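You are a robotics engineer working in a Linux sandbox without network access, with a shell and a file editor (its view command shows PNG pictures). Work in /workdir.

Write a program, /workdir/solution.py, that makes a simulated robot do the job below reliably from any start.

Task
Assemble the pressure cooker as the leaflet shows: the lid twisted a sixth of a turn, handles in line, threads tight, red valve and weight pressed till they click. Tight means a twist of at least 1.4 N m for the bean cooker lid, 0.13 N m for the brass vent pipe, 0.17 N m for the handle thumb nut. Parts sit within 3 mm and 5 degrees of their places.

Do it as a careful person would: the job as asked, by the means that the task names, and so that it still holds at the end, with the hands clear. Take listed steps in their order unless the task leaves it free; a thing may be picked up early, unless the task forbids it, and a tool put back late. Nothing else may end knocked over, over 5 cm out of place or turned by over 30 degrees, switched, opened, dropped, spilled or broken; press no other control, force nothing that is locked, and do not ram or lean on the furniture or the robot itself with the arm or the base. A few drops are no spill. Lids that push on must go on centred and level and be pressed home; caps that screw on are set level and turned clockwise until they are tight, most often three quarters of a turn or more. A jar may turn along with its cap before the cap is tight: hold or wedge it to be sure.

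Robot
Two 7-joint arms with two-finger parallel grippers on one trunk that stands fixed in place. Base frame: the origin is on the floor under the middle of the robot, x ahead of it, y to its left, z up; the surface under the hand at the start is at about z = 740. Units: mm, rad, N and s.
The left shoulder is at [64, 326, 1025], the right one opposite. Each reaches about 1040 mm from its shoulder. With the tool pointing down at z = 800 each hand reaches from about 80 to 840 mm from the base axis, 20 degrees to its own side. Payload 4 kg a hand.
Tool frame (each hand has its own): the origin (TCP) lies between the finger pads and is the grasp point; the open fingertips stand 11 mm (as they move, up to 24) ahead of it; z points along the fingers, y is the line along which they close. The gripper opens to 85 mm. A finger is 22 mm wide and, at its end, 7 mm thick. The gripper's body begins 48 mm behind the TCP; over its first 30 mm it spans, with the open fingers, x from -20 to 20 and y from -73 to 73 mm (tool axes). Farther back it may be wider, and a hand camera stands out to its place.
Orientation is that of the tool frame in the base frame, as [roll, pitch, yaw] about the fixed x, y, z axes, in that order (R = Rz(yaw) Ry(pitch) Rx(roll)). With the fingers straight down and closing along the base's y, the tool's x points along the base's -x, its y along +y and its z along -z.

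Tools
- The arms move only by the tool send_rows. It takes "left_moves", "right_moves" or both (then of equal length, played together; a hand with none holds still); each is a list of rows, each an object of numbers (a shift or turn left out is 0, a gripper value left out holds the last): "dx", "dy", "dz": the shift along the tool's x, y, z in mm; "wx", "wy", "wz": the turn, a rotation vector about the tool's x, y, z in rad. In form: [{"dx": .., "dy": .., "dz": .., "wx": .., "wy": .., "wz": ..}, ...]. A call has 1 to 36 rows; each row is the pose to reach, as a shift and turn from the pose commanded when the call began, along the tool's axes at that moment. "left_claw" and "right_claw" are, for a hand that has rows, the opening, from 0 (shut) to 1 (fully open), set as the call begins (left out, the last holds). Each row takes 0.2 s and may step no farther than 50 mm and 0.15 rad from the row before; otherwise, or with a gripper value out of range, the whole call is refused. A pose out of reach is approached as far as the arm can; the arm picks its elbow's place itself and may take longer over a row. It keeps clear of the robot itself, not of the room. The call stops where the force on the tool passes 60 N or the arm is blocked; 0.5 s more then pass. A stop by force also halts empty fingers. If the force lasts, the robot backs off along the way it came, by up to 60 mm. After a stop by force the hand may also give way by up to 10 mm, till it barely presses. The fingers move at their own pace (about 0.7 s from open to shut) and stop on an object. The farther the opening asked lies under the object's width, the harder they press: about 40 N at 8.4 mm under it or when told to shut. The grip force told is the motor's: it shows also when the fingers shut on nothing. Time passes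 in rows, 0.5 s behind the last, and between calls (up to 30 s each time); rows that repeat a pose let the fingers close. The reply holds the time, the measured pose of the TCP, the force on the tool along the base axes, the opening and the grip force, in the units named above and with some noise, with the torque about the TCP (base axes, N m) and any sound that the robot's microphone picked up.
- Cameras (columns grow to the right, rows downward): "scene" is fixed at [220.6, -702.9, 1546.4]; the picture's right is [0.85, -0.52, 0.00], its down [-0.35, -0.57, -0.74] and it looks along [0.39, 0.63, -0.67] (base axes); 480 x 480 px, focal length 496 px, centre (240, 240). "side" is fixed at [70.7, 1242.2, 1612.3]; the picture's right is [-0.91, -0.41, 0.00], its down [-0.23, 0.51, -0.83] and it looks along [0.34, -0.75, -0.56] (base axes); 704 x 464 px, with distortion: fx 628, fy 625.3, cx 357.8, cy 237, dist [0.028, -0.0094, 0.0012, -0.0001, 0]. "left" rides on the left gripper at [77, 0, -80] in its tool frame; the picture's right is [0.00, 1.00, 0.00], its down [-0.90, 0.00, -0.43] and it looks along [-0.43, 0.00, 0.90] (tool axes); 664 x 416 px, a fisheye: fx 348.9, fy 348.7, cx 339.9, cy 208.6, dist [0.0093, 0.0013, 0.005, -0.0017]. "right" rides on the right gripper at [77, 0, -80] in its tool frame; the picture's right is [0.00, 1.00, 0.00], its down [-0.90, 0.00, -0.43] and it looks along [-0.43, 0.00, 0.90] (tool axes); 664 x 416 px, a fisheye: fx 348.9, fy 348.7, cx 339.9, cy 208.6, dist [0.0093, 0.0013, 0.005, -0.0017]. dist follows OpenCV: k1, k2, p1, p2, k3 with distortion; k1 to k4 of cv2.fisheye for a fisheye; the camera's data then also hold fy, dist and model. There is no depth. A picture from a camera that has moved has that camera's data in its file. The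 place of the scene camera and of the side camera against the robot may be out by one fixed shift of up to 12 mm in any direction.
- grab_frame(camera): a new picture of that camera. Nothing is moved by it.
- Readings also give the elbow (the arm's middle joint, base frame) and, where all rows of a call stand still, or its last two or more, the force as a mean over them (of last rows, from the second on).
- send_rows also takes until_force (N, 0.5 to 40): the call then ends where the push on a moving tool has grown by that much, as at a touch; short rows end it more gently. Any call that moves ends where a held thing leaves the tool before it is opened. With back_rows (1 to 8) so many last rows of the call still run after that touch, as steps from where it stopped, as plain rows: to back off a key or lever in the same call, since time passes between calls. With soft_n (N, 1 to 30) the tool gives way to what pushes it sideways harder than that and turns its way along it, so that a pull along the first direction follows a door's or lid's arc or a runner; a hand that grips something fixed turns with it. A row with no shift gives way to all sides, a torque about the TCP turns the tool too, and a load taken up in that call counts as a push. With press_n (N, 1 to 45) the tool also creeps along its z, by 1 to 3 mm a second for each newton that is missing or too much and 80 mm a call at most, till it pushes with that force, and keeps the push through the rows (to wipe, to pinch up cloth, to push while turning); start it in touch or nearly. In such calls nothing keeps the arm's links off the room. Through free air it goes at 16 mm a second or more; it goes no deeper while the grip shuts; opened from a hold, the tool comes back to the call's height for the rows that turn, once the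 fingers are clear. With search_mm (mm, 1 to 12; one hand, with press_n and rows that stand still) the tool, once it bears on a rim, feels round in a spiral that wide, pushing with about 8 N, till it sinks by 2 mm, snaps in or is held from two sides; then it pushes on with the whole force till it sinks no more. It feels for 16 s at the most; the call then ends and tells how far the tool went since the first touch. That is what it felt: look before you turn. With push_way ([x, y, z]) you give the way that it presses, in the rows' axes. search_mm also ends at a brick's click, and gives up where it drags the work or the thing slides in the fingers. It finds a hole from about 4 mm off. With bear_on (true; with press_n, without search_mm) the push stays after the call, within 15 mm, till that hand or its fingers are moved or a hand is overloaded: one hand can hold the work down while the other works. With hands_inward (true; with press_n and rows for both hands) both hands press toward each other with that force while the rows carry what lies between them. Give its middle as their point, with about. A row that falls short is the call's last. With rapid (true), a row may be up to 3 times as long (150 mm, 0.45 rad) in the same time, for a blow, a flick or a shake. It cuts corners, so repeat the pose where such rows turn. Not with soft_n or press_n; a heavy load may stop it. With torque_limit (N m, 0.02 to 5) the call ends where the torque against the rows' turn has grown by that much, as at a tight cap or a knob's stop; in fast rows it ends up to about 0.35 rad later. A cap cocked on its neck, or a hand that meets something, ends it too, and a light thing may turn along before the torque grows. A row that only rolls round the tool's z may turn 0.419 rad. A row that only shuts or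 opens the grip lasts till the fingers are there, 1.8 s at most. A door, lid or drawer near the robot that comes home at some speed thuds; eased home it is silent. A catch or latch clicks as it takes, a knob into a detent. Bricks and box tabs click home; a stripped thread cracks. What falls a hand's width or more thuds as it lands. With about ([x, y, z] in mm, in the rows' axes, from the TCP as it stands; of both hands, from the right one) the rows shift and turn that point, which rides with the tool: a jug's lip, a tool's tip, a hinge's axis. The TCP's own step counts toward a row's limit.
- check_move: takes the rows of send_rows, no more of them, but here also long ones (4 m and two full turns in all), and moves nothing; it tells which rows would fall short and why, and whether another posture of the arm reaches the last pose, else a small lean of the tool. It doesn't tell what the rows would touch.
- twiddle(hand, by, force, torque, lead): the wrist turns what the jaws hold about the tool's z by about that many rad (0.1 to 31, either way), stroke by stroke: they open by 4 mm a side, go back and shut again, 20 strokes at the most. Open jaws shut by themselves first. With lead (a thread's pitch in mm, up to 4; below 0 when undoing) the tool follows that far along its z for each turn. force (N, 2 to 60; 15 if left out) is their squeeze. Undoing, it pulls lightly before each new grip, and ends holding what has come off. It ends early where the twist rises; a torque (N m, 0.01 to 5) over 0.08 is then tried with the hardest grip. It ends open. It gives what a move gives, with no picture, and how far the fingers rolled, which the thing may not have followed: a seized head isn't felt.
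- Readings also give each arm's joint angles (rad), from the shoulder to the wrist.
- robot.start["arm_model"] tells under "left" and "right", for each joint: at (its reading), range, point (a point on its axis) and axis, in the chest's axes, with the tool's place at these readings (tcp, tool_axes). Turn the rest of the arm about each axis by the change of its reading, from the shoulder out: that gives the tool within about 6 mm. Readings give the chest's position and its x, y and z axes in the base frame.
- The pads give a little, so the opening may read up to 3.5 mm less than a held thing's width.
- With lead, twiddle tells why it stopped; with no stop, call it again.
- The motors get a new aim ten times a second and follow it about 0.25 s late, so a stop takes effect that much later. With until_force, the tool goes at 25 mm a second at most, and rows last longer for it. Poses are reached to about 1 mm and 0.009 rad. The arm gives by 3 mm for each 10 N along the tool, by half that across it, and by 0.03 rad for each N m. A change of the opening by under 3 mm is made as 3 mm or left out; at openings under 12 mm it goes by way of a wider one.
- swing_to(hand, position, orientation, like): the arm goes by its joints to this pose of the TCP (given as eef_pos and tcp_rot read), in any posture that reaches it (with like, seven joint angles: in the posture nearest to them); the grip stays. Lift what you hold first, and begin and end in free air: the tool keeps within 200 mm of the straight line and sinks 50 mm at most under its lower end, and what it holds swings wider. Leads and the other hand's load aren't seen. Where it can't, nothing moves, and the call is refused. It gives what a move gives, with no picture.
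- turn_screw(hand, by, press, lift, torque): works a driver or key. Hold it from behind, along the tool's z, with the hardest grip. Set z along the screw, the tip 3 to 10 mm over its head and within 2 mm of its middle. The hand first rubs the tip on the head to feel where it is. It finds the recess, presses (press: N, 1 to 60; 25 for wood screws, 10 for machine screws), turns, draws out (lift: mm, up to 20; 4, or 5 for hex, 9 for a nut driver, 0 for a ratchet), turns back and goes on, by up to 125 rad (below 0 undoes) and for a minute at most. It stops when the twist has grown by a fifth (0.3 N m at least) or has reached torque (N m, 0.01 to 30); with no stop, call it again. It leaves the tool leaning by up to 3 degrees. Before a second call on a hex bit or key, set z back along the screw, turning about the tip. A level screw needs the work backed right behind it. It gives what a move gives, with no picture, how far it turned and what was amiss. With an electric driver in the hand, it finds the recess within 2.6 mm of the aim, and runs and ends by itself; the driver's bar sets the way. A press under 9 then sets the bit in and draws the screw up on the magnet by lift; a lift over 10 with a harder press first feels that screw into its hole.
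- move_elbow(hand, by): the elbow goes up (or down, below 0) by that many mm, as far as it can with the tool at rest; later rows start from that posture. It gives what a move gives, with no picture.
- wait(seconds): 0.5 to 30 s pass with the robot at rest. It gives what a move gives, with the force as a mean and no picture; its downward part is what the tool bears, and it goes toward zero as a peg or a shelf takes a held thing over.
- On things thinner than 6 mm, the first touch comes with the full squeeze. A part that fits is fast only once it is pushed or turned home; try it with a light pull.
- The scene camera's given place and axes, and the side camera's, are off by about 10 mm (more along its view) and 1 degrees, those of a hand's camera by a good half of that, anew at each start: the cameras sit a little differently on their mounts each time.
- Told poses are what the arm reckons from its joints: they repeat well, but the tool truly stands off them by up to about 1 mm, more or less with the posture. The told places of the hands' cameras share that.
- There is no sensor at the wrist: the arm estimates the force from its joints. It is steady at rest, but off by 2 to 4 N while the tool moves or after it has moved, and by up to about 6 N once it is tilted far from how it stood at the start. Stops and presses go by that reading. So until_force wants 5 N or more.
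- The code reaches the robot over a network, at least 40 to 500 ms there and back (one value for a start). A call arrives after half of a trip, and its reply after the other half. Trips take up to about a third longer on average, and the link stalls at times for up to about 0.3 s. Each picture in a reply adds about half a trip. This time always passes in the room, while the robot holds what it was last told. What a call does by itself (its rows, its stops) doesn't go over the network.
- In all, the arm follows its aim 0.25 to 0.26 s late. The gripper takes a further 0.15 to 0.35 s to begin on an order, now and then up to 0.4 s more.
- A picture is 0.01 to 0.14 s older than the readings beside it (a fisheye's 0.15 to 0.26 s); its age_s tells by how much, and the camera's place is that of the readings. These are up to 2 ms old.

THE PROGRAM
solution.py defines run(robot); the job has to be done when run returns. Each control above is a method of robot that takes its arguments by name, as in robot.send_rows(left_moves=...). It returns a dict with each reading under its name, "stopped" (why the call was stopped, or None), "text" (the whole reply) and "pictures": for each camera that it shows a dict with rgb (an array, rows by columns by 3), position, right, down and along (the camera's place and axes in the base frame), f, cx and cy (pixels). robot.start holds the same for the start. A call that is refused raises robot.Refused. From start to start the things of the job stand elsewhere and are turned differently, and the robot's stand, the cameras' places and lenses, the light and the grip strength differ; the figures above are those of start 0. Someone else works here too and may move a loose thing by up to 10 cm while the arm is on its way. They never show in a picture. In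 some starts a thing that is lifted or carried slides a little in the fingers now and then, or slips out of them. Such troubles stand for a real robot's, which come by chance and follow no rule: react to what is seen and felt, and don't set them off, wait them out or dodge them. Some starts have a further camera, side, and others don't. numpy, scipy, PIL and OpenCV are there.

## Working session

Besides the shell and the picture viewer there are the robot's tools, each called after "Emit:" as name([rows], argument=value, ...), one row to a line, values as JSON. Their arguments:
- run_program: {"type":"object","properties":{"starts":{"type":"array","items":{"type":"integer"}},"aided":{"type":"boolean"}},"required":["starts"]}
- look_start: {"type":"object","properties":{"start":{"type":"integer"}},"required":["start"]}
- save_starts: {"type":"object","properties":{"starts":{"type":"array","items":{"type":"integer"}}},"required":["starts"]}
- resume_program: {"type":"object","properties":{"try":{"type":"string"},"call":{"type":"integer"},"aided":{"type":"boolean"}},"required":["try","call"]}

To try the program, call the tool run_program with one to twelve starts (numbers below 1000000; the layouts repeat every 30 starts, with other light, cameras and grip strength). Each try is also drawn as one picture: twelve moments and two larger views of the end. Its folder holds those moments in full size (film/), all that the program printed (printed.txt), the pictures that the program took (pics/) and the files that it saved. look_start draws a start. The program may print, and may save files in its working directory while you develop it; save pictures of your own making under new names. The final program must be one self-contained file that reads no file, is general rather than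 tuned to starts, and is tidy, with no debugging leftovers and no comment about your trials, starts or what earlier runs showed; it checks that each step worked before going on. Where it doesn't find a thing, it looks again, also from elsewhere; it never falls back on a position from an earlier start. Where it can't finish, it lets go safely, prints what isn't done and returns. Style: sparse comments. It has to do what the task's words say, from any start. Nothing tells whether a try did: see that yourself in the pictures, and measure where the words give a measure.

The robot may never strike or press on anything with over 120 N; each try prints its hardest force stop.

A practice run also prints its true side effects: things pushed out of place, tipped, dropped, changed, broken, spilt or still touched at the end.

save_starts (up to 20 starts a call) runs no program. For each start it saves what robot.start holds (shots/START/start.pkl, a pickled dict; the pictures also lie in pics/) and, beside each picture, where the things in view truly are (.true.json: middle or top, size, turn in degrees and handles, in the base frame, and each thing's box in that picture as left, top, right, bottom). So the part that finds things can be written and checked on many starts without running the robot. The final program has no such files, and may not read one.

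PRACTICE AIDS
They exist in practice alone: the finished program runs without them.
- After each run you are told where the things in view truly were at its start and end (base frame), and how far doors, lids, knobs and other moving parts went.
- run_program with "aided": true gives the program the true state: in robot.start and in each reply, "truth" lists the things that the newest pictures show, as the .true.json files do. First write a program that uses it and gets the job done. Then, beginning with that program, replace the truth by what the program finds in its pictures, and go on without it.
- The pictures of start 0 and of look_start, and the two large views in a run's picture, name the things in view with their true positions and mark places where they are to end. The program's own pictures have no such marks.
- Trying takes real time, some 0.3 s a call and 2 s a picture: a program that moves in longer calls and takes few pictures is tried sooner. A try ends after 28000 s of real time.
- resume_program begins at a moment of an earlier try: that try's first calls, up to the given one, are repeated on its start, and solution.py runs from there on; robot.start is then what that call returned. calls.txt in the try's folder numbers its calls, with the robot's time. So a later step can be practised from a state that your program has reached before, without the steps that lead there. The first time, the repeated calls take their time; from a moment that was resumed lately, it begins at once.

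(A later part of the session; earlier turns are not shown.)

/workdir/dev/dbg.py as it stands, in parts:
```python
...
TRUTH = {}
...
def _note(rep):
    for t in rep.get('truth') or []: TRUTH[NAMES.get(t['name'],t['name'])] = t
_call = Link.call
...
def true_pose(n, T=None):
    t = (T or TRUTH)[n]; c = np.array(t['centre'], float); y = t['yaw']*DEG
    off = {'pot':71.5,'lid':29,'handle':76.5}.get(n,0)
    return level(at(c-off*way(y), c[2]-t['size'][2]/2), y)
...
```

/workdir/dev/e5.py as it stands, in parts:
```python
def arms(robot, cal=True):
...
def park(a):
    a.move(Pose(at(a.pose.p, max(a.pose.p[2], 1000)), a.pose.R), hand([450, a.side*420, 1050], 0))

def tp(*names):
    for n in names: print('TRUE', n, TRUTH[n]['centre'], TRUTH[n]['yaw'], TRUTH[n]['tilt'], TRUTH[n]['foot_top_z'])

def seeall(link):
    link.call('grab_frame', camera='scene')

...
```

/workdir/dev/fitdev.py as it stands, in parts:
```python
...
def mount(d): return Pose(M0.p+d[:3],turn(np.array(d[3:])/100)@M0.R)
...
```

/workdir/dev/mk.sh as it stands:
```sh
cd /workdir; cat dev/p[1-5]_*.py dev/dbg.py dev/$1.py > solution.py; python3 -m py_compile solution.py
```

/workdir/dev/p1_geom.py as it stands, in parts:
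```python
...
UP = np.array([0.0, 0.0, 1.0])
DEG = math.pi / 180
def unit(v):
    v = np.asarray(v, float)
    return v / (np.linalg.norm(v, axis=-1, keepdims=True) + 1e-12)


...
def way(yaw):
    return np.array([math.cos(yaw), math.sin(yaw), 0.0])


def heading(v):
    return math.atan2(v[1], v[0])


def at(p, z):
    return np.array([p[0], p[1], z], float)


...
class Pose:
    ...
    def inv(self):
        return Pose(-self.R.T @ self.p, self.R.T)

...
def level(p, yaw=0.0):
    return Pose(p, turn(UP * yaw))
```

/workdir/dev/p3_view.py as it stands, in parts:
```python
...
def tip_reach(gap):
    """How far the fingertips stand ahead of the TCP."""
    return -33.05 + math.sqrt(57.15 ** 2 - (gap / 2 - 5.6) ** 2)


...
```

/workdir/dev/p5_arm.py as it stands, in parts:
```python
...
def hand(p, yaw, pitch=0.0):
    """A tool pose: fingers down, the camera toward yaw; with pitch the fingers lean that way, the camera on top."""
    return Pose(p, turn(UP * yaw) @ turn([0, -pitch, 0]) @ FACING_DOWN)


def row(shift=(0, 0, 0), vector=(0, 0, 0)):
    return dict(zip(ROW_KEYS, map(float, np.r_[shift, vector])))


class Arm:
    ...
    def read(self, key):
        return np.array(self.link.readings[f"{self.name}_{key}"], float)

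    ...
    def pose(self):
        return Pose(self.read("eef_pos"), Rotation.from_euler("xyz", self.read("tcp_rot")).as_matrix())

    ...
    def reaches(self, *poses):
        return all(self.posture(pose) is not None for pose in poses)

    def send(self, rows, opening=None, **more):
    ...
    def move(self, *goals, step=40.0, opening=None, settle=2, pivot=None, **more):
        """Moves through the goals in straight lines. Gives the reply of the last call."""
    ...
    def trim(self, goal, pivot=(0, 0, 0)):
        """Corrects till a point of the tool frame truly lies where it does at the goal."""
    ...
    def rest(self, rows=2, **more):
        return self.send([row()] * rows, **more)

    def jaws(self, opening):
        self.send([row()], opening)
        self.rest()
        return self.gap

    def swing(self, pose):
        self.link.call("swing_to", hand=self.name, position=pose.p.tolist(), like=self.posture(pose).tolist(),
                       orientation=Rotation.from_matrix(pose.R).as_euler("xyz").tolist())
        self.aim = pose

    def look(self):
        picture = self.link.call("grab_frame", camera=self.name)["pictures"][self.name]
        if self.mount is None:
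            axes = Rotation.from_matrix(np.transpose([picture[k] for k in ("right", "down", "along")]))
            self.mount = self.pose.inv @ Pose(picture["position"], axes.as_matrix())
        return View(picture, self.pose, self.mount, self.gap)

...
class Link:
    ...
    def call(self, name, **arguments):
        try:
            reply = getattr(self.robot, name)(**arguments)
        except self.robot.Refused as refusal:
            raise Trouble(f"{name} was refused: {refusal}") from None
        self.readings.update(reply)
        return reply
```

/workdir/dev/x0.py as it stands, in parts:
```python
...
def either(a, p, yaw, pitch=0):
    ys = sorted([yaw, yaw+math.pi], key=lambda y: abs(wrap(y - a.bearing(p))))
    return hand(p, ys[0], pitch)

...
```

Emit:
resume_program(try="012_start0", call=46, aided=true)

```text
start 0: the program ran to its end; ended at 111 s after 22 calls; force stops 0; side effects: pc lid is still touched; picture: runs/015_start0/film.png
truly, at the start (base frame, mm): bean cooker pot middle [642.0, 86.0, 801.0], turned -82.0 degrees; cooker sealing ring middle [673.0, -304.0, 745.0], turned 55.0 degrees; cooker lid handle middle [444.0, 255.0, 749.0], turned 78.0 degrees; valve washer middle [437.0, -97.0, 759.0], turned -87.0 degrees; bean cooker lid middle [648.0, 481.0, 773.0], turned -107.0 degrees; handle thumb nut middle [467.0, -173.0, 756.0], turned -87.0 degrees; red safety valve middle [585.0, -384.0, 750.0], turned 62.0 degrees; brass vent pipe middle [700.0, -346.0, 749.0], turned 47.0 degrees; valve weight middle [642.0, -290.0, 759.0], turned 2.0 degrees; valve board middle [440.0, -152.0, 753.0], turned -87.0 degrees
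truly, at the end (base frame, mm): bean cooker pot middle [601.0, -26.0, 801.0], turned -89.0 degrees; cooker sealing ring middle [599.0, 46.0, 862.0], turned 87.0 degrees; cooker lid handle middle [444.0, 255.0, 749.0], turned 78.0 degrees; valve washer middle [437.0, -97.0, 759.0], turned -87.0 degrees; bean cooker lid middle [625.0, 31.0, 890.0], turned -30.0 degrees; handle thumb nut middle [467.0, -173.0, 756.0], turned -87.0 degrees; red safety valve middle [585.0, -384.0, 750.0], turned 62.0 degrees; brass vent pipe middle [700.0, -346.0, 749.0], turned 47.0 degrees; valve weight middle [642.0, -290.0, 759.0], turned 2.0 degrees; valve board middle [440.0, -152.0, 753.0], turned -87.0 degrees; pressure cooker leaflet middle [975.0, 85.0, 873.0], turned -98.0 degrees
  #2 85.7 send l {'left_claw': 0.47} p[655.9,510.2,906.7] F[0.5,0.0,2.2] M[-0.19,0.29,-0.11] g39.7/0.1 
  #3 look left
  #4 88.0 send l  p[656.4,509.0,807.1] F[0.3,0.0,2.5] M[-0.28,0.05,0.08] g39.7/0.1 
  #5 89.7 send l {'left_claw': 0.0} p[656.6,508.8,807.4] F[0.4,-1.4,2.8] M[-0.15,-0.09,0.04] g7.6/39.8 
  #6 90.8 send l  p[656.6,508.8,807.4] F[0.7,-1.4,3.0] M[-0.25,-0.11,0.07] g7.6/39.8 
  #7 look left
TRUE lid [648.0, 481.0, 773.0] -107.0 0 [740.0, 806.0]
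  #8 92.8 send l  p[656.7,508.4,837.1] F[0.1,-0.2,-1.4] M[-0.17,0.07,0.06] g7.6/39.9 
  #9 94.1 send l  p[656.7,508.4,837.0] F[0.0,-0.3,-1.3] M[-0.16,0.06,0.06] g7.6/39.9 
  #10 look left
TRUE lid [648.0, 481.0, 803.0] -107.0 0 [769.0, 836.0]
  #11 96.7 send l  p[656.4,508.6,976.7] F[0.1,-1.2,-2.1] M[-0.08,-0.03,-0.07] g7.6/39.5 
  #12 look left
TRUE lid [648.0, 481.0, 942.0] -107.0 0 [909.0, 976.0]
set yaw 61.49881550023227 True
  #13 101.6 send l  p[605.2,68.0,967.4] F[0.6,-0.8,-3.1] M[-0.09,0.17,0.18] g7.6/39.8 
  #14 102.9 send l  p[600.1,45.3,968.8] F[1.1,0.1,-0.6] M[-0.37,0.13,0.01] g7.6/39.9 
  #15 look left
TRUE lid [626.0, 33.0, 934.0] -30.0 1 [899.0, 969.0]
TRUE pot [601.0, -27.0, 801.0] -89.0 0 [740.0, 863.0]
  #16 104.9 send l  p[600.0,45.4,938.4] F[2.2,-1.1,-2.3] M[-0.07,0.29,0.08] g7.6/39.8 
  #17 106.2 send l  p[599.5,44.5,938.7] F[1.2,-0.8,-2.0] M[-0.13,0.14,0.1] g7.6/40.1 
  #18 look left
TRUE lid [625.0, 32.0, 904.0] -30.0 1 [869.0, 939.0]
TRUE pot [601.0, -27.0, 801.0] -89.0 0 [740.0, 863.0]
  #19 108.9 send l {'until_force': 12} p[599.7,44.0,924.1] F[0.3,-1.1,1.0] M[-0.05,-0.03,0.13] g7.6/39.8 stopped in row 9 (left hand): the force on the tool changed by as much as was asked; the commanded pose now lies on the row's line,as far along as the tool got
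  #20 110.2 send l  p[599.7,44.1,924.1] F[-1.0,-2.8,0.8] M[-0.06,0.01,0.15] g7.6/39.9 
  #21 look left
TRUE lid [625.0, 31.0, 890.0] -30.0 0 [857.0, 923.0]
TRUE pot [601.0, -26.0, 801.0] -89.0 0 [740.0, 863.0]
TRUE ring [599.0, 46.0, 862.0] 87.0 0 [857.0, 867.0]
  #22 look right
```

```bash
cd /workdir; tail -2 runs/015_start0/calls.txt; cat > dev/e5b.py <<'EOF'

def run(robot):
    link, L, R = arms(robot, False)
    seeall(link)
    pot, lid = true_pose('pot'), true_pose('lid')
    p = pot([0,0,120]) + way(-150*DEG)*190
    g = hand(at(p, 840), -150*DEG, -33*DEG)
    print(R.reaches(g))
    R.move(g + UP*100, g, opening=85)
    R.look()
    for k in range(8):
        r = L.send([row(vector=(0,0,a)) for a in (0.05,0.10,0.15,0.15,0.15)], press_n=8, torque_limit=0.5)
        L.look(); tp('lid','pot'); print(L.pose.yaw/DEG)
        if k in (2,5): R.look()
        if r['stopped']: break
    R.look()
EOF
cat dev/x0.py dev/e5b.py > dev/e5.py; sh dev/mk.sh e5
```

```text
67 110.4 s grab_frame
68 110.7 s grab_frame
```

Emit:
resume_program(try="015_start0", call=66, aided=true)

```text
start 0: the program ran to its end; ended at 138 s after 23 calls; force stops 0; side effects: none; picture: runs/016_start0/film.png
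truly, at the start (base frame, mm): bean cooker pot middle [642.0, 86.0, 801.0], turned -82.0 degrees; cooker sealing ring middle [673.0, -304.0, 745.0], turned 55.0 degrees; cooker lid handle middle [444.0, 255.0, 749.0], turned 78.0 degrees; valve washer middle [437.0, -97.0, 759.0], turned -87.0 degrees; bean cooker lid middle [648.0, 481.0, 773.0], turned -107.0 degrees; handle thumb nut middle [467.0, -173.0, 756.0], turned -87.0 degrees; red safety valve middle [585.0, -384.0, 750.0], turned 62.0 degrees; brass vent pipe middle [700.0, -346.0, 749.0], turned 47.0 degrees; valve weight middle [642.0, -290.0, 759.0], turned 2.0 degrees; valve board middle [440.0, -152.0, 753.0], turned -87.0 degrees
truly, at the end (base frame, mm): bean cooker pot middle [601.0, -27.0, 801.0], turned -89.0 degrees; cooker sealing ring middle [599.0, 45.0, 862.0], turned 87.0 degrees; cooker lid handle middle [444.0, 255.0, 749.0], turned 78.0 degrees; valve washer middle [437.0, -97.0, 759.0], turned -87.0 degrees; bean cooker lid middle [648.0, 481.0, 773.0], turned -107.0 degrees; handle thumb nut middle [467.0, -173.0, 756.0], turned -87.0 degrees; red safety valve middle [585.0, -384.0, 750.0], turned 62.0 degrees; brass vent pipe middle [700.0, -346.0, 749.0], turned 47.0 degrees; valve weight middle [642.0, -290.0, 759.0], turned 2.0 degrees; valve board middle [440.0, -152.0, 753.0], turned -87.0 degrees; pressure cooker leaflet middle [975.0, 85.0, 873.0], turned -98.0 degrees
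False
  #2 115.5 send r {'right_claw': 1.0} p[441.9,-218.6,990.3] F[-0.5,1.9,0.4] M[-0.15,0.05,-0.06] g84.8/0.0 
  #3 121.3 send r {'right_claw': 1.0} p[435.3,-50.3,840.3] F[0.4,0.7,1.9] M[0.03,0.25,0.0] g84.8/0.1 
  #4 look right
  #5 123.3 send l {'press_n': 8,'torque_limit': 0.5} p[601.7,44.3,900.4] F[1.3,-1.5,2.3] M[-0.14,0.31,0.1] g0.0/31.9 
  #6 look left
TRUE lid [648.0, 481.0, 773.0] -107.0 0 [740.0, 806.0]
TRUE pot [601.0, -27.0, 801.0] -89.0 0 [740.0, 863.0]
53.39966650619273
  #7 125.2 send l {'press_n': 8,'torque_limit': 0.5} p[601.5,44.7,892.3] F[1.3,-1.2,3.8] M[0.04,0.25,-0.13] g0.0/32.1 
  #8 look left
TRUE lid [648.0, 481.0, 773.0] -107.0 0 [740.0, 806.0]
TRUE pot [601.0, -27.0, 801.0] -89.0 0 [740.0, 863.0]
44.86259535874346
  #9 127.2 send l {'press_n': 8,'torque_limit': 0.5} p[601.3,44.4,885.9] F[1.2,-0.2,3.0] M[-0.25,0.1,0.0] g0.0/32.3 
  #10 look left
TRUE lid [648.0, 481.0, 773.0] -107.0 0 [740.0, 806.0]
TRUE pot [601.0, -27.0, 801.0] -89.0 0 [740.0, 863.0]
36.21093265226803
  #11 look right
  #12 129.5 send l {'press_n': 8,'torque_limit': 0.5} p[602.2,44.2,879.3] F[0.4,-1.1,4.5] M[-0.14,0.04,-0.16] g0.0/32.3 
  #13 look left
TRUE lid [648.0, 481.0, 773.0] -107.0 0 [740.0, 806.0]
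TRUE pot [601.0, -27.0, 801.0] -89.0 0 [740.0, 863.0]
27.67386150481876
  #14 131.4 send l {'press_n': 8,'torque_limit': 0.5} p[601.9,44.6,872.3] F[0.2,-0.2,1.5] M[-0.09,0.09,0.11] g0.0/32.1 
  #15 look left
TRUE lid [648.0, 481.0, 773.0] -107.0 0 [740.0, 806.0]
TRUE pot [601.0, -27.0, 801.0] -89.0 0 [740.0, 863.0]
19.022198798343332
  #16 133.4 send l {'press_n': 8,'torque_limit': 0.5} p[601.6,44.9,862.9] F[0.9,0.4,1.9] M[-0.32,0.1,0.21] g0.0/32.8 
  #17 look left
TRUE lid [648.0, 481.0, 773.0] -107.0 0 [740.0, 806.0]
TRUE pot [601.0, -27.0, 801.0] -89.0 0 [740.0, 863.0]
10.3705360918679
  #18 look right
  #19 135.7 send l {'press_n': 8,'torque_limit': 0.5} p[601.4,44.9,854.6] F[0.2,-2.2,1.1] M[0.14,0.18,0.11] g0.0/32.1 
  #20 look left
TRUE lid [648.0, 481.0, 773.0] -107.0 0 [740.0, 806.0]
TRUE pot [601.0, -27.0, 801.0] -89.0 0 [740.0, 863.0]
1.8907607239317163
  #21 137.7 send l {'press_n': 8,'torque_limit': 0.5} p[601.6,45.0,845.3] F[-0.4,-1.4,0.3] M[-0.08,0.07,-0.12] g0.0/32.1 
  #22 look left
TRUE lid [648.0, 481.0, 773.0] -107.0 0 [740.0, 806.0]
TRUE pot [601.0, -27.0, 801.0] -89.0 0 [740.0, 863.0]
-6.4744230849783015
  #23 look right
```

```bash
cd /workdir; ls runs/016_start0 runs/016_start0/film runs/016_start0/pics | head -60; sed -n '44,70p' runs/016_start0/calls.txt | tr '\n' ';'; echo; sed -n '44,70p' runs/015_start0/calls.txt | tr '\n' ';'
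```

```text
runs/016_start0:
calls.txt
film
film.png
pics
printed.txt
solution.py
v0004.pkl
v0006.pkl
v0008.pkl
v0010.pkl
v0011.pkl
v0013.pkl
v0015.pkl
v0017.pkl
v0018.pkl
v0020.pkl
v0022.pkl
v0023.pkl

runs/016_start0/film:
00_78s.png
01_86s.png
02_91s.png
03_97s.png
04_103s.png
05_109s.png
06_109s.png
07_111s.png
08_121s.png
09_128s.png
10_136s.png
11_138s.png

runs/016_start0/pics:
089_scene.json
089_scene.png
093_right.json
093_right.png
095_left.json
095_left.png
097_left.json
097_left.png
099_left.json
099_left.png
100_right.json
100_right.png
103_left.json
103_left.png
105_left.json
105_left.png
107_left.json
107_left.png
108_right.json
108_right.png
111_left.json
111_left.png
113_left.json
113_left.png
114_right.json
44 77.9 s send_rows;45 78.1 s grab_frame;46 82.9 s send_rows;47 83.1 s grab_frame;48 85.7 s send_rows;49 85.8 s grab_frame;50 88.0 s send_rows;51 89.7 s send_rows;52 90.8 s send_rows;53 91.0 s grab_frame;54 92.6 s send_rows;55 93.9 s send_rows;56 94.1 s grab_frame;57 96.5 s send_rows;58 96.7 s grab_frame;59 101.5 s send_rows;60 102.8 s send_rows;61 103.0 s grab_frame;62 104.8 s send_rows;63 106.0 s send_rows;64 106.2 s grab_frame;65 109.2 s send_rows;66 110.5 s send_rows;67 110.7 s grab_frame;68 115.5 s send_rows;69 121.3 s send_rows;70 121.5 s grab_frame;
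44 77.9 s send_rows;45 78.1 s grab_frame;46 82.9 s send_rows;47 83.1 s grab_frame;48 85.7 s send_rows;49 85.8 s grab_frame;50 88.0 s send_rows;51 89.7 s send_rows;52 90.8 s send_rows;53 91.0 s grab_frame;54 92.8 s send_rows;55 94.1 s send_rows;56 94.2 s grab_frame;57 96.7 s send_rows;58 96.8 s grab_frame;59 101.6 s send_rows;60 102.9 s send_rows;61 103.1 s grab_frame;62 104.9 s send_rows;63 106.2 s send_rows;64 106.3 s grab_frame;65 108.9 s send_rows;66 110.2 s send_rows;67 110.4 s grab_frame;68 110.7 s grab_frame;
```

View /workdir/runs/016_start0/film.png

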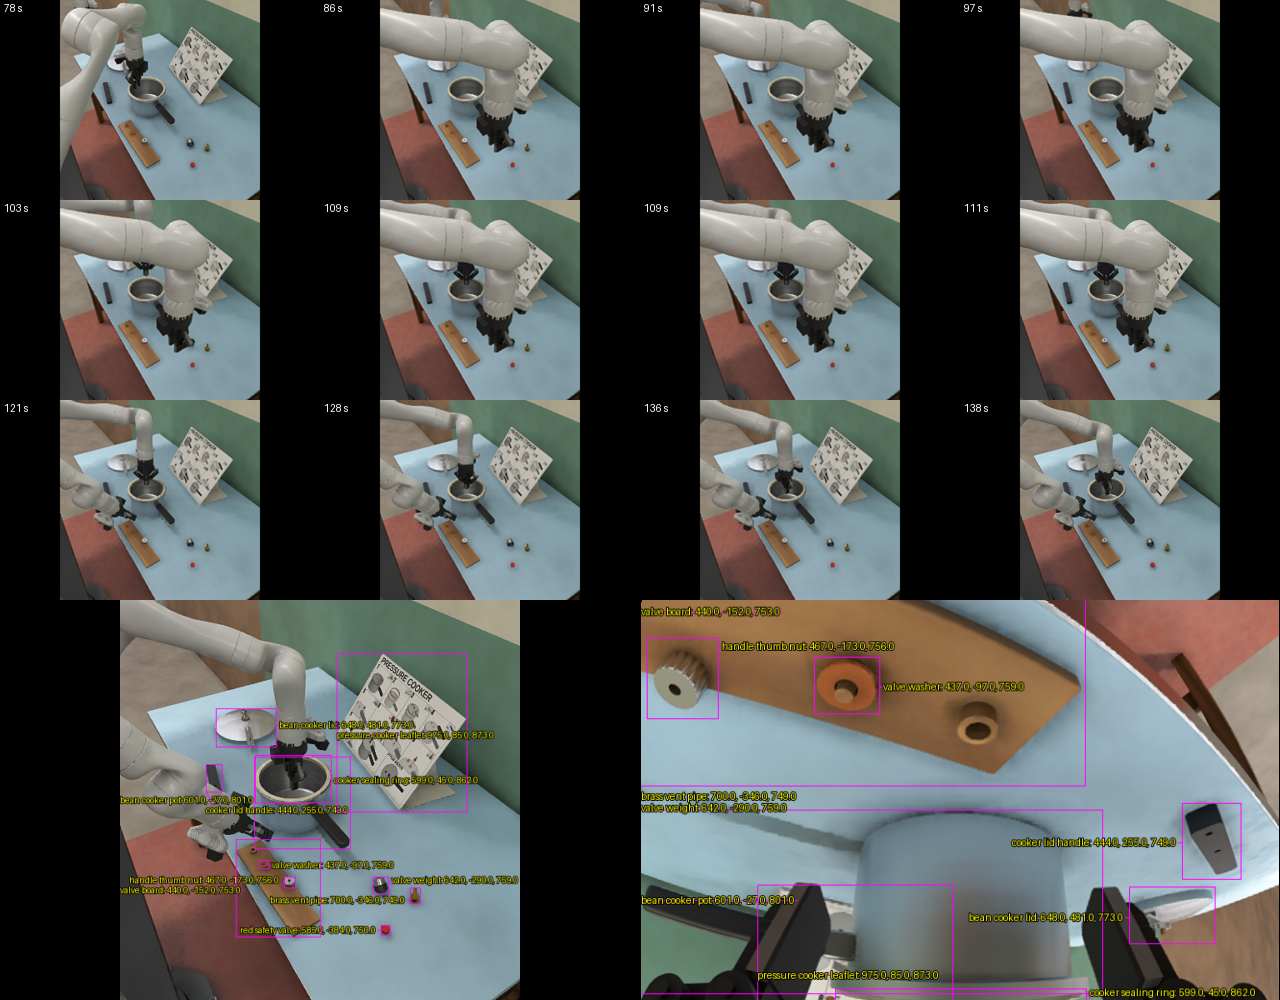

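```bash
cd /workdir; cat > dev/e7b.py <<'EOF'

Link.call = lambda self, name, **a: (lambda r: (_note(r), r)[1])(_call(self, name, **a))
def run(robot):
    link, L, R = arms(robot, False)
    _note(robot.start)
    L.swing(hand([500, 400, 1000], 0))
    out = []
    for kind in ['stud', 'boss', 'brack']*3:
        link.call('grab_frame', camera='left')
        lid = true_pose('lid'); lid = level(at(lid.p, 740), lid.yaw)
        if kind == 'stud': g = either(L, lid([0,0,42.7+tip_reach(7)]), lid.yaw+90*DEG)
        if kind == 'boss': g = either(L, lid([0,0,33.3+tip_reach(31)]), lid.yaw+90*DEG)
        if kind == 'brack': g = either(L, lid([66,0,29+tip_reach(21)]), lid.yaw)
        L.move(g + UP*60, opening=45)
        L.move(g, step=20); L.trim(g); L.jaws(0)
        s = f'{kind} gap {L.gap}'
        z0 = L.pose.p[2] - 773
        for d in ([0,0,30],[0,0,40],[-40,0,40],[0,0,40],[0,0,8]):
            r = L.move(g + np.array(d,float), step=20)
            link.call('grab_frame', camera='left'); t = TRUTH['lid']
            s += f" | {L.pose.p[2]-t['centre'][2]-z0:.1f} t{t['tilt']} g{L.gap} {(r['stopped'] or '')[:30]}"
            if r['stopped']: break
        out.append(s)
        if not r['stopped']: L.move(g, step=3, until_force=6)
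        L.jaws(45); L.move(g + UP*100)
    print('\n'.join(out))
EOF
cat dev/x0.py dev/e7b.py > dev/e7.py; sh dev/mk.sh e7
```

```text
(no output)
```

Emit:
run_program(starts=[0,4,7], aided=true)

```text
start 0: the program ran to its end; ended at 230 s after 188 calls; force stops 0; side effects: none; picture: runs/017_start0/film.png
truly, at the start (base frame, mm): bean cooker pot middle [642.0, 86.0, 801.0], turned -82.0 degrees; cooker sealing ring middle [673.0, -304.0, 745.0], turned 55.0 degrees; cooker lid handle middle [444.0, 255.0, 749.0], turned 78.0 degrees; valve washer middle [437.0, -97.0, 759.0], turned -87.0 degrees; bean cooker lid middle [648.0, 481.0, 773.0], turned -107.0 degrees; handle thumb nut middle [467.0, -173.0, 756.0], turned -87.0 degrees; red safety valve middle [585.0, -384.0, 750.0], turned 62.0 degrees; brass vent pipe middle [700.0, -346.0, 749.0], turned 47.0 degrees; valve weight middle [642.0, -290.0, 759.0], turned 2.0 degrees; valve board middle [440.0, -152.0, 753.0], turned -87.0 degrees
truly, at the end (base frame, mm): bean cooker pot middle [642.0, 86.0, 801.0], turned -82.0 degrees; cooker sealing ring middle [673.0, -304.0, 745.0], turned 55.0 degrees; cooker lid handle middle [444.0, 255.0, 749.0], turned 78.0 degrees; valve washer middle [437.0, -97.0, 759.0], turned -87.0 degrees; bean cooker lid middle [644.0, 484.0, 773.0], turned -107.0 degrees; handle thumb nut middle [467.0, -173.0, 756.0], turned -87.0 degrees; red safety valve middle [585.0, -384.0, 750.0], turned 62.0 degrees; brass vent pipe middle [700.0, -346.0, 749.0], turned 47.0 degrees; valve weight middle [642.0, -290.0, 759.0], turned 2.0 degrees; valve board middle [440.0, -152.0, 753.0], turned -87.0 degrees
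stud gap 7.6 | -0.2 t0 g7.6  | 0.5 t0 g7.6  | 4.2 t0 g7.6  | 4.2 t0 g7.6  | 3.8 t0 g7.6 
boss gap 30.4 | 0.1 t0 g30.4  | 0.8 t0 g30.4  | -0.4 t0 g30.4  | 0.0 t0 g30.4  | 0.4 t0 g30.4 
brack gap 22.1 | 0.8 t1 g22.1  | 0.3 t1 g22.1  | 0.1 t1 g22.1  | 0.5 t0 g22.1  | -0.2 t0 g22.1 
stud gap 7.6 | 0.4 t0 g7.6  | 0.0 t0 g7.6  | -0.2 t0 g7.6  | -0.3 t0 g7.6  | -0.2 t0 g7.6 
boss gap 30.4 | 0.5 t0 g30.4  | 0.6 t0 g30.4  | -0.6 t0 g30.4  | 0.0 t0 g30.4  | -0.2 t0 g30.4 
brack gap 22.1 | -0.1 t0 g22.1  | -0.2 t0 g22.1  | -0.2 t0 g22.1  | -0.1 t0 g22.1  | -0.4 t0 g22.1 
stud gap 7.6 | 3.6 t0 g7.6  | 2.9 t0 g7.6  | 3.0 t0 g7.6  | 3.2 t0 g7.6  | 2.7 t0 g7.6 
boss gap 30.4 | 0.6 t0 g30.4  | 0.0 t0 g30.4  | 0.5 t0 g30.4  | 0.6 t0 g30.4  | 0.3 t0 g30.4 
brack gap 22.1 | -0.3 t0 g22.1  | 0.3 t0 g22.1  | -0.1 t0 g22.1  | 0.0 t0 g22.1  | -0.3 t0 g22.1

start 4: the program ran to its end; ended at 221 s after 191 calls; force stops 0; side effects: none; picture: runs/017_start4/film.png
truly, at the start (base frame, mm): bean cooker pot middle [600.0, -32.0, 801.0], turned -90.0 degrees; cooker sealing ring middle [707.0, -404.0, 745.0], turned -65.0 degrees; cooker lid handle middle [424.0, 100.0, 749.0], turned -85.0 degrees; valve washer middle [459.0, -220.0, 759.0], turned -93.0 degrees; bean cooker lid middle [651.0, 401.0, 773.0], turned 27.0 degrees; handle thumb nut middle [411.0, -102.0, 746.0], turned -78.0 degrees; red safety valve middle [736.0, -146.0, 750.0], turned -131.0 degrees; brass vent pipe middle [586.0, -402.0, 749.0], turned 163.0 degrees; valve weight middle [401.0, -39.0, 756.0], turned -8.0 degrees; valve board middle [455.0, -275.0, 753.0], turned -93.0 degrees
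truly, at the end (base frame, mm): bean cooker pot middle [600.0, -32.0, 801.0], turned -90.0 degrees; cooker sealing ring middle [707.0, -404.0, 745.0], turned -65.0 degrees; cooker lid handle middle [424.0, 100.0, 749.0], turned -85.0 degrees; valve washer middle [459.0, -220.0, 759.0], turned -93.0 degrees; bean cooker lid middle [650.0, 405.0, 773.0], turned 27.0 degrees; handle thumb nut middle [411.0, -102.0, 746.0], turned -78.0 degrees; red safety valve middle [736.0, -146.0, 750.0], turned -131.0 degrees; brass vent pipe middle [586.0, -402.0, 749.0], turned 163.0 degrees; valve weight middle [401.0, -39.0, 756.0], turned -8.0 degrees; valve board middle [455.0, -275.0, 753.0], turned -93.0 degrees
stud gap 7.6 | -0.2 t0 g7.6  | 0.5 t0 g7.6  | 0.2 t0 g7.6  | 0.0 t0 g7.6  | -0.3 t0 g7.6 
boss gap 30.4 | 0.3 t0 g30.4  | 0.1 t0 g30.4  | 0.4 t0 g30.4  | 0.7 t0 g30.4  | 0.6 t0 g30.4 
brack gap 22.1 | 0.5 t0 g22.1  | 0.1 t0 g22.1  | -0.4 t0 g22.1  | -0.3 t0 g22.1  | -0.2 t0 g22.1 
stud gap 7.6 | -0.2 t0 g7.6  | -0.9 t0 g7.6  | 0.5 t0 g7.6  | -0.1 t0 g7.6  | 0.1 t0 g7.6 
boss gap 30.4 | 0.1 t0 g30.4  | 0.1 t0 g30.4  | -0.2 t0 g30.4  | -0.2 t0 g30.4  | 0.2 t0 g30.4 
brack gap 22.1 | 0.2 t0 g22.1  | -0.2 t0 g22.1  | -0.8 t0 g22.1  | 0.1 t0 g22.1  | -0.2 t0 g22.1 
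stud gap 7.6 | 0.0 t0 g7.6  | -0.5 t0 g7.6  | -0.2 t0 g7.6  | -0.1 t0 g7.6  | -0.2 t0 g7.6 
boss gap 29.9 | 0.4 t0 g29.9  | 0.3 t0 g29.9  | 0.3 t0 g29.9  | -0.4 t0 g29.9  | -0.6 t0 g29.9 
brack gap 22.1 | 0.4 t0 g22.1  | 0.2 t0 g22.1  | -0.3 t0 g22.1  | 0.3 t0 g22.1  | 0.0 t0 g22.1

start 7: the program ran to its end; ended at 245 s after 198 calls; force stops 0; side effects: none; picture: runs/017_start7/film.png
truly, at the start (base frame, mm): bean cooker pot middle [621.0, 5.0, 801.0], turned -93.0 degrees; cooker sealing ring middle [642.0, -308.0, 745.0], turned -88.0 degrees; cooker lid handle middle [426.0, 226.0, 749.0], turned -87.0 degrees; valve washer middle [465.0, -145.0, 759.0], turned -90.0 degrees; bean cooker lid middle [615.0, 388.0, 773.0], turned 165.0 degrees; handle thumb nut middle [418.0, -344.0, 751.0], turned 5.0 degrees; red safety valve middle [464.0, -25.0, 750.0], turned 119.0 degrees; brass vent pipe middle [540.0, -347.0, 748.0], turned 128.0 degrees; valve weight middle [696.0, -383.0, 766.0], turned -62.0 degrees; valve board middle [465.0, -200.0, 753.0], turned -90.0 degrees
truly, at the end (base frame, mm): bean cooker pot middle [621.0, 5.0, 801.0], turned -93.0 degrees; cooker sealing ring middle [642.0, -308.0, 745.0], turned -88.0 degrees; cooker lid handle middle [426.0, 226.0, 749.0], turned -87.0 degrees; valve washer middle [465.0, -145.0, 759.0], turned -90.0 degrees; bean cooker lid middle [612.0, 391.0, 773.0], turned 165.0 degrees; handle thumb nut middle [418.0, -344.0, 751.0], turned 5.0 degrees; red safety valve middle [464.0, -25.0, 750.0], turned 119.0 degrees; brass vent pipe middle [540.0, -347.0, 748.0], turned 128.0 degrees; valve weight middle [696.0, -383.0, 766.0], turned -62.0 degrees; valve board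 middle [465.0, -200.0, 753.0], turned -90.0 degrees
stud gap 7.7 | 0.4 t0 g7.7  | -0.3 t0 g7.7  | 0.0 t0 g7.7  | 0.6 t0 g7.7  | 0.1 t0 g7.7 
boss gap 30.4 | -0.5 t0 g30.4  | 0.3 t0 g30.4  | 0.4 t0 g30.4  | 0.1 t0 g30.4  | 0.5 t0 g30.4 
brack gap 21.9 | 0.0 t0 g21.9  | 0.1 t0 g21.9  | -0.4 t0 g21.9  | -0.3 t0 g21.9  | 0.1 t0 g21.9 
stud gap 7.7 | 0.2 t0 g7.7  | 0.0 t0 g7.7  | -0.1 t0 g7.7  | -0.1 t0 g7.7  | -0.3 t0 g7.7 
boss gap 30.4 | -0.3 t0 g30.4  | 0.1 t0 g30.4  | -0.2 t0 g30.4  | 0.2 t0 g30.4  | -0.3 t0 g30.4 
brack gap 21.9 | 0.0 t0 g21.9  | -0.3 t0 g21.9  | 0.3 t0 g21.9  | 0.0 t0 g21.9  | 0.2 t0 g21.9 
stud gap 7.7 | 0.2 t0 g7.7  | -0.1 t0 g7.7  | 0.0 t0 g7.7  | -0.3 t0 g7.7  | -0.5 t0 g7.7 
boss gap 30.4 | 0.1 t0 g30.4  | -0.3 t0 g30.4  | -0.1 t0 g30.4  | 0.3 t0 g30.4  | -0.4 t0 g30.4 
brack gap 21.9 | -0.5 t0 g21.9  | -0.5 t0 g21.9  | -0.1 t0 g21.9  | -0.7 t0 g21.9  | -0.2 t0 g21.9
```

```bash
cd /workdir; cat >> dev/x0.py <<'EOF'

def do_ring(link, L, R):
    seeall(link)
    ring = true_pose('ring'); ring = level(at(ring.p, 740))
    d = unit(at(R.shoulder - ring.p, 0))
    g = either(R, at(ring.p + d*93, 744 + tip_reach(10)), heading(d) + math.pi/2)
    R.move(g + UP*100, opening=30)
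    R.look()
    R.move(g, step=15); R.trim(g)
    R.jaws(0)
    held = R.pose.inv @ ring
    R.move(g + UP*170, step=25)
    R.look()
    pot = true_pose('pot')
    d2 = unit(at(R.shoulder - pot.p, 0))
    g = level(at(pot.p, 857), heading(d2) - heading(d)) @ held.inv
    R.move(g + UP*40, step=25)
    R.look()
    R.move(g + UP*12, step=10); R.trim(g + UP*12)
    R.look()
    R.move(g + UP*2.5, step=2)
    R.jaws(22)
    R.move(g + UP*80, step=20)
    R.look(); tp('ring', 'pot')
    park(R)
EOF
cat > dev/e5b.py <<'EOF'

def run(robot):
    link, L, R = arms(robot)
    print({a.name: (a.mount.p.tolist(), a.mount.R.tolist()) for a in (L, R)}, file=open('mounts.txt','w'))
    do_ring(link, L, R)
    L.look()
    pot, lid = true_pose('pot'), true_pose('lid')
    lid = level(at(lid.p, 740), lid.yaw)
    g = either(L, lid([76,0,27.5+tip_reach(21)]), lid.yaw)
    L.move(g + UP*100, opening=40)
    L.look()
    L.move(g, step=20)
    L.trim(g)
    L.jaws(0)
    L.look(); tp('lid')
    held = L.pose.inv @ lid
    L.move(g + UP*170, step=25)
    L.look(); tp('lid')
    g = level(at(pot.p, 740+123-12), pot.yaw+60*DEG) @ held.inv
    print('set yaw', g.yaw/DEG, L.reaches(g))
    L.move(g + UP*50, step=25)
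    L.look(); tp('lid','pot')
    L.move(g + UP*20, step=10)
    L.trim(g + UP*20)
    L.look(); tp('lid','pot')
    L.move(g - UP*10, step=3, until_force=8, settle=0)
    L.rest(3)
    L.look(); tp('lid','pot','ring')
EOF
cat dev/x0.py dev/e5b.py > dev/e5.py; sh dev/mk.sh e5
```

```text
(no output)
```

Emit:
run_program(starts=[4], aided=true)

```text
start 4: the program ran to its end; ended at 90 s after 57 calls; force stops 0; side effects: pc lid is still touched; picture: runs/018_start4/film.png
truly, at the start (base frame, mm): bean cooker pot middle [600.0, -32.0, 801.0], turned -90.0 degrees; cooker sealing ring middle [707.0, -404.0, 745.0], turned -65.0 degrees; cooker lid handle middle [424.0, 100.0, 749.0], turned -85.0 degrees; valve washer middle [459.0, -220.0, 759.0], turned -93.0 degrees; bean cooker lid middle [651.0, 401.0, 773.0], turned 27.0 degrees; handle thumb nut middle [411.0, -102.0, 746.0], turned -78.0 degrees; red safety valve middle [736.0, -146.0, 750.0], turned -131.0 degrees; brass vent pipe middle [586.0, -402.0, 749.0], turned 163.0 degrees; valve weight middle [401.0, -39.0, 756.0], turned -8.0 degrees; valve board middle [455.0, -275.0, 753.0], turned -93.0 degrees
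truly, at the end (base frame, mm): bean cooker pot middle [600.0, -32.0, 801.0], turned -90.0 degrees; cooker sealing ring middle [599.0, 40.0, 862.0], turned -20.0 degrees; cooker lid handle middle [424.0, 100.0, 749.0], turned -85.0 degrees; valve washer middle [459.0, -220.0, 759.0], turned -93.0 degrees; bean cooker lid middle [625.0, 25.0, 890.0], turned -30.0 degrees; handle thumb nut middle [411.0, -102.0, 746.0], turned -78.0 degrees; red safety valve middle [736.0, -146.0, 750.0], turned -131.0 degrees; brass vent pipe middle [584.0, -405.0, 750.0], turned 175.0 degrees; valve weight middle [401.0, -39.0, 756.0], turned -8.0 degrees; pressure cooker leaflet middle [960.0, 40.0, 873.0], turned -88.0 degrees; valve board middle [455.0, -275.0, 753.0], turned -93.0 degrees
1.2,0.1] M[0.09,0.1,0.17] g22.1/0.0 
  #33 55.7 send r  p[523.0,-13.3,887.0] F[0.5,-1.2,0.0] M[0.09,0.09,0.18] g22.1/0.1 
  #34 57.5 send r  p[523.0,-13.6,964.9] F[0.3,-0.8,-1.0] M[-0.19,0.05,-0.04] g22.1/0.1 
  #35 look right
TRUE ring [599.0, 40.0, 862.0] -20.0 0 [857.0, 867.0]
TRUE pot [600.0, -32.0, 801.0] -90.0 0 [740.0, 863.0]
  #36 61.1 send r  p[450.1,-419.4,1049.9] F[0.3,-0.1,-0.5] M[-0.1,0.16,0.14] g22.1/0.0 
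  #37 look left
  #38 64.0 send l {'left_claw': 0.47} p[693.2,422.5,891.6] F[0.8,2.2,-0.8] M[-0.48,0.05,-0.19] g40.0/0.1 
  #39 look left
  #40 66.5 send l  p[692.6,422.1,791.1] F[-0.7,1.1,-0.4] M[-0.21,-0.19,-0.01] g40.0/0.1 
  #41 67.8 send l  p[692.7,422.2,791.4] F[-0.7,1.1,-0.4] M[-0.21,-0.19,-0.01] g40.0/0.0 
  #42 69.2 send l {'left_claw': 0.0} p[692.9,422.1,792.9] F[-0.7,1.3,2.7] M[-0.3,0.07,-0.08] g22.1/44.1 
  #43 70.2 send l  p[692.9,422.1,792.8] F[-1.0,1.1,1.6] M[-0.06,-0.46,-0.01] g22.1/43.7 
  #44 look left
TRUE lid [651.0, 401.0, 773.0] 27.0 0 [740.0, 806.0]
  #45 72.8 send l  p[693.4,422.4,961.2] F[0.7,0.7,-5.6] M[-0.15,-0.09,-0.02] g22.1/43.9 
  #46 look left
TRUE lid [652.0, 402.0, 941.0] 27.0 0 [907.0, 975.0]
set yaw -30.070983628851295 True
  #47 78.2 send l  p[664.9,1.4,955.3] F[0.3,0.7,-4.7] M[-0.25,-0.17,-0.12] g22.1/43.7 
  #48 look left
TRUE lid [625.0, 25.0, 935.0] -30.0 0 [901.0, 969.0]
TRUE pot [600.0, -32.0, 801.0] -90.0 0 [740.0, 863.0]
  #49 81.0 send l  p[665.6,1.0,922.3] F[-0.5,-0.5,-6.4] M[-0.03,-0.34,0.02] g22.1/43.8 
  #50 82.2 send l  p[665.8,1.9,923.8] F[-1.1,-0.9,-6.2] M[-0.05,-0.37,-0.06] g22.1/43.8 
  #51 83.4 send l  p[665.8,1.8,923.6] F[-1.1,-0.9,-6.2] M[-0.05,-0.36,-0.06] g22.1/43.8 
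  #52 84.6 send l  p[665.4,0.7,923.4] F[-1.3,-0.4,-6.7] M[-0.17,-0.37,-0.03] g22.1/43.3 
  #53 85.9 send l  p[665.5,0.7,923.6] F[-1.3,-0.4,-6.7] M[-0.16,-0.37,-0.03] g22.1/43.6 
  #54 look left
TRUE lid [625.0, 25.0, 904.0] -30.0 0 [870.0, 938.0]
TRUE pot [600.0, -32.0, 801.0] -90.0 0 [740.0, 863.0]
  #55 88.3 send l {'until_force': 8} p[665.9,1.5,909.7] F[-1.4,2.6,-6.3] M[-0.45,-0.33,-0.13] g22.1/43.7 stopped in row 8 (left hand): the force on the tool changed by as much as was asked; the commanded pose now lies on the row's line,as far along as the tool got
  #56 89.6 send l  p[665.9,1.5,909.8] F[-1.1,2.4,-7.0] M[-0.44,-0.31,-0.14] g22.1/43.1 
  #57 look left
TRUE lid [625.0, 25.0, 890.0] -30.0 0 [857.0, 923.0]
TRUE pot [600.0, -32.0, 801.0] -90.0 0 [740.0, 863.0]
TRUE ring [599.0, 40.0, 862.0] -20.0 0 [857.0, 867.0]
```

```bash
cd /workdir; echo "MOUNTS = $(cat runs/018_start4/mounts.txt)" >> dev/x0.py; cat > dev/e5b.py <<'EOF'

def run(robot):
    link, L, R = arms(robot, False)
    seeall(link)
    pot, lid = true_pose('pot'), true_pose('lid')
    p = pot([0,0,120]) + way(-140*DEG)*170
    g = hand(at(p, 860), -140*DEG, -33*DEG)
    g = hand(at(p, 850), 40*DEG, 80*DEG)
    print(R.reaches(g))
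    R.move(g + UP*100, g, opening=85)
    R.look()
    about = L.pose.inv(at(pot.p, L.pose.p[2]))
    for k in range(9):
        r = L.send([row(vector=(0,0,a)) for a in (0.04,0.08,0.12,0.14,0.14,0.14)], about=about.tolist(), press_n=8, torque_limit=0.6)
        L.look(); tp('lid','pot'); print(L.pose.yaw/DEG)
        if k in (2,5): R.look()
        if r['stopped']: break
    R.look()
EOF
cat dev/x0.py dev/e5b.py > dev/e5.py; sh dev/mk.sh e5
```

```text
(no output)
```

Emit:
resume_program(try="018_start4", call=56, aided=true)

```text
start 4: the program crashed; ended at 94 s after 3 calls; force stops 0; side effects: pc lid is still touched; picture: runs/019_start4/film.png
truly, at the start (base frame, mm): bean cooker pot middle [600.0, -32.0, 801.0], turned -90.0 degrees; cooker sealing ring middle [707.0, -404.0, 745.0], turned -65.0 degrees; cooker lid handle middle [424.0, 100.0, 749.0], turned -85.0 degrees; valve washer middle [459.0, -220.0, 759.0], turned -93.0 degrees; bean cooker lid middle [651.0, 401.0, 773.0], turned 27.0 degrees; handle thumb nut middle [411.0, -102.0, 746.0], turned -78.0 degrees; red safety valve middle [736.0, -146.0, 750.0], turned -131.0 degrees; brass vent pipe middle [586.0, -402.0, 749.0], turned 163.0 degrees; valve weight middle [401.0, -39.0, 756.0], turned -8.0 degrees; valve board middle [455.0, -275.0, 753.0], turned -93.0 degrees
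truly, at the end (base frame, mm): bean cooker pot middle [600.0, -32.0, 801.0], turned -90.0 degrees; cooker sealing ring middle [599.0, 40.0, 862.0], turned -20.0 degrees; cooker lid handle middle [424.0, 100.0, 749.0], turned -85.0 degrees; valve washer middle [459.0, -220.0, 759.0], turned -93.0 degrees; bean cooker lid middle [625.0, 25.0, 890.0], turned -30.0 degrees; handle thumb nut middle [411.0, -102.0, 746.0], turned -78.0 degrees; red safety valve middle [736.0, -146.0, 750.0], turned -131.0 degrees; brass vent pipe middle [584.0, -405.0, 750.0], turned 175.0 degrees; valve weight middle [401.0, -39.0, 756.0], turned -8.0 degrees; valve board middle [455.0, -275.0, 753.0], turned -93.0 degrees; pressure cooker leaflet middle [960.0, 40.0, 873.0], turned -88.0 degrees
False
  #2 93.8 send r {'right_claw': 1.0} p[463.9,-171.2,979.0] F[4.1,-0.4,-2.8] M[-0.07,0.08,0.4] g85.1/0.1 right hand out of reach,approached as far as the arm can: row 13 (row 13: joint 4 at its end (1 is at the shoulder); short by 20.0 mm and 0.087 rad)
Traceback (most recent call last):
  File "solution.py", line 675, in run
    R.move(g + UP*100, g, opening=85)
    ~~~~~~^^^^^^^^^^^^^^^^^^^^^^^^^^^
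  File "solution.py", line 512, in move
    reply = self.send(rows + rows[-1:] * (2 if poses else settle), opening, **more)
  File "solution.py", line 608, in _sent
    r = _send(self, *a, **k); m = self.pose.p - self.aim.p
  File "solution.py", line 475, in send
    reply = self.link.call("send_rows", **more)
  File "solution.py", line 583, in _logged
    rep = _call(self, name, **a); _N[0] += 1; _note(rep)
  File "solution.py", line 568, in call
    raise Trouble(f"{name} was refused: {refusal}") from None
<run_path>.Trouble: send_rows was refused: row 1 steps farther than a row can; nothing moved
```

```bash
cd /workdir; python3 - <<'EOF'
s=open('dev/e5b.py').read()
s=s.replace("    g = hand(at(p, 850), 40*DEG, 80*DEG)\n","").replace("p = pot([0,0,120]) + way(-140*DEG)*170","p = pot([0,0,120]) + way(-135*DEG)*165").replace("hand(at(p, 860), -140*DEG, -33*DEG)","hand(at(p, 860), -135*DEG, -45*DEG)")
open('dev/e5b.py','w').write(s)
EOF
cat dev/x0.py dev/e5b.py > dev/e5.py; sh dev/mk.sh e5
```

```text
(no output)
```

Emit:
resume_program(try="018_start4", call=56, aided=true)

```text
start 4: the program ran to its end; ended at 118 s after 25 calls; force stops 0; side effects: pc lid is still touched; picture: runs/020_start4/film.png
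truly, at the start (base frame, mm): bean cooker pot middle [600.0, -32.0, 801.0], turned -90.0 degrees; cooker sealing ring middle [707.0, -404.0, 745.0], turned -65.0 degrees; cooker lid handle middle [424.0, 100.0, 749.0], turned -85.0 degrees; valve washer middle [459.0, -220.0, 759.0], turned -93.0 degrees; bean cooker lid middle [651.0, 401.0, 773.0], turned 27.0 degrees; handle thumb nut middle [411.0, -102.0, 746.0], turned -78.0 degrees; red safety valve middle [736.0, -146.0, 750.0], turned -131.0 degrees; brass vent pipe middle [586.0, -402.0, 749.0], turned 163.0 degrees; valve weight middle [401.0, -39.0, 756.0], turned -8.0 degrees; valve board middle [455.0, -275.0, 753.0], turned -93.0 degrees
truly, at the end (base frame, mm): bean cooker pot middle [567.0, -25.0, 801.0], turned -118.0 degrees; cooker lid handle middle [424.0, 100.0, 749.0], turned -85.0 degrees; valve washer middle [459.0, -220.0, 759.0], turned -93.0 degrees; bean cooker lid middle [595.0, 10.0, 889.0], turned -101.0 degrees; handle thumb nut middle [411.0, -102.0, 746.0], turned -78.0 degrees; red safety valve middle [736.0, -146.0, 750.0], turned -131.0 degrees; brass vent pipe middle [584.0, -405.0, 750.0], turned 175.0 degrees; valve weight middle [401.0, -39.0, 756.0], turned -8.0 degrees; valve board middle [455.0, -275.0, 753.0], turned -93.0 degrees; pressure cooker leaflet middle [960.0, 40.0, 873.0], turned -88.0 degrees
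.0, 19.0, 889.0] -46.0 0 [856.0, 922.0]
TRUE pot [600.0, -31.0, 801.0] -90.0 0 [740.0, 863.0]
-45.89391938997895
  #9 103.8 send l {'about': [-75.88405808450585,0.19504874968680497,0.22734250058476846],'press_n': 8,'torque_limit': 0.6} p[644.9,-21.6,908.9] F[0.1,1.3,4.8] M[-0.14,0.18,-0.05] g22.1/43.4 
  #10 look left
TRUE lid [617.0, 17.0, 889.0] -54.0 0 [856.0, 922.0]
TRUE pot [600.0, -31.0, 801.0] -90.0 0 [740.0, 863.0]
-53.8007369627843
  #11 look right
  #12 106.4 send l {'about': [-75.88405808450585,0.19504874968680497,0.22734250058476846],'press_n': 8,'torque_limit': 0.6} p[635.9,-27.2,909.0] F[0.4,1.9,5.4] M[-0.08,0.42,-0.02] g22.1/44.1 
  #13 look left
TRUE lid [614.0, 14.0, 889.0] -62.0 0 [856.0, 922.0]
TRUE pot [600.0, -31.0, 801.0] -90.0 0 [740.0, 863.0]
-61.99403343315509
  #14 108.8 send l {'about': [-75.88405808450585,0.19504874968680497,0.22734250058476846],'press_n': 8,'torque_limit': 0.6} p[627.4,-31.6,908.5] F[1.0,0.1,3.0] M[-0.18,-0.28,0.17] g22.1/44.0 
  #15 look left
TRUE lid [611.0, 13.0, 889.0] -69.0 0 [856.0, 922.0]
TRUE pot [600.0, -32.0, 801.0] -91.0 0 [740.0, 863.0]
-69.6716678879081
  #16 110.8 send l {'about': [-75.88405808450585,0.19504874968680497,0.22734250058476846],'press_n': 8,'torque_limit': 0.6} p[617.4,-35.3,908.6] F[1.4,0.0,4.2] M[-0.19,-0.25,0.18] g22.1/43.9 
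  #17 look left
TRUE lid [608.0, 11.0, 889.0] -77.0 0 [856.0, 922.0]
TRUE pot [595.0, -32.0, 801.0] -95.0 0 [740.0, 863.0]
-77.69307701973963
  #18 look right
  #19 113.0 send l {'about': [-75.88405808450585,0.19504874968680497,0.22734250058476846],'press_n': 8,'torque_limit': 0.6} p[606.5,-37.1,908.5] F[1.0,-1.3,3.3] M[-0.33,-0.42,0.12] g22.1/43.4 
  #20 look left
TRUE lid [603.0, 10.0, 889.0] -86.0 0 [856.0, 922.0]
TRUE pot [585.0, -31.0, 801.0] -102.0 0 [740.0, 863.0]
-85.8863734901104
  #21 115.1 send l {'about': [-75.88405808450585,0.19504874968680497,0.22734250058476846],'press_n': 8,'torque_limit': 0.6} p[596.4,-37.3,908.5] F[3.0,0.0,6.3] M[0.05,0.46,0.27] g22.1/43.8 
  #22 look left
TRUE lid [599.0, 10.0, 889.0] -93.0 0 [856.0, 922.0]
TRUE pot [577.0, -28.0, 801.0] -110.0 0 [740.0, 863.0]
-93.50671216535035
  #23 117.2 send l {'about': [-75.88405808450585,0.19504874968680497,0.22734250058476846],'press_n': 8,'torque_limit': 0.6} p[585.1,-36.0,908.5] F[2.8,-1.7,3.1] M[-0.2,0.03,0.2] g22.1/43.9 
  #24 look left
TRUE lid [595.0, 10.0, 889.0] -101.0 0 [856.0, 922.0]
TRUE pot [567.0, -25.0, 801.0] -117.0 0 [740.0, 863.0]
-101.81460019474727
  #25 look right
```

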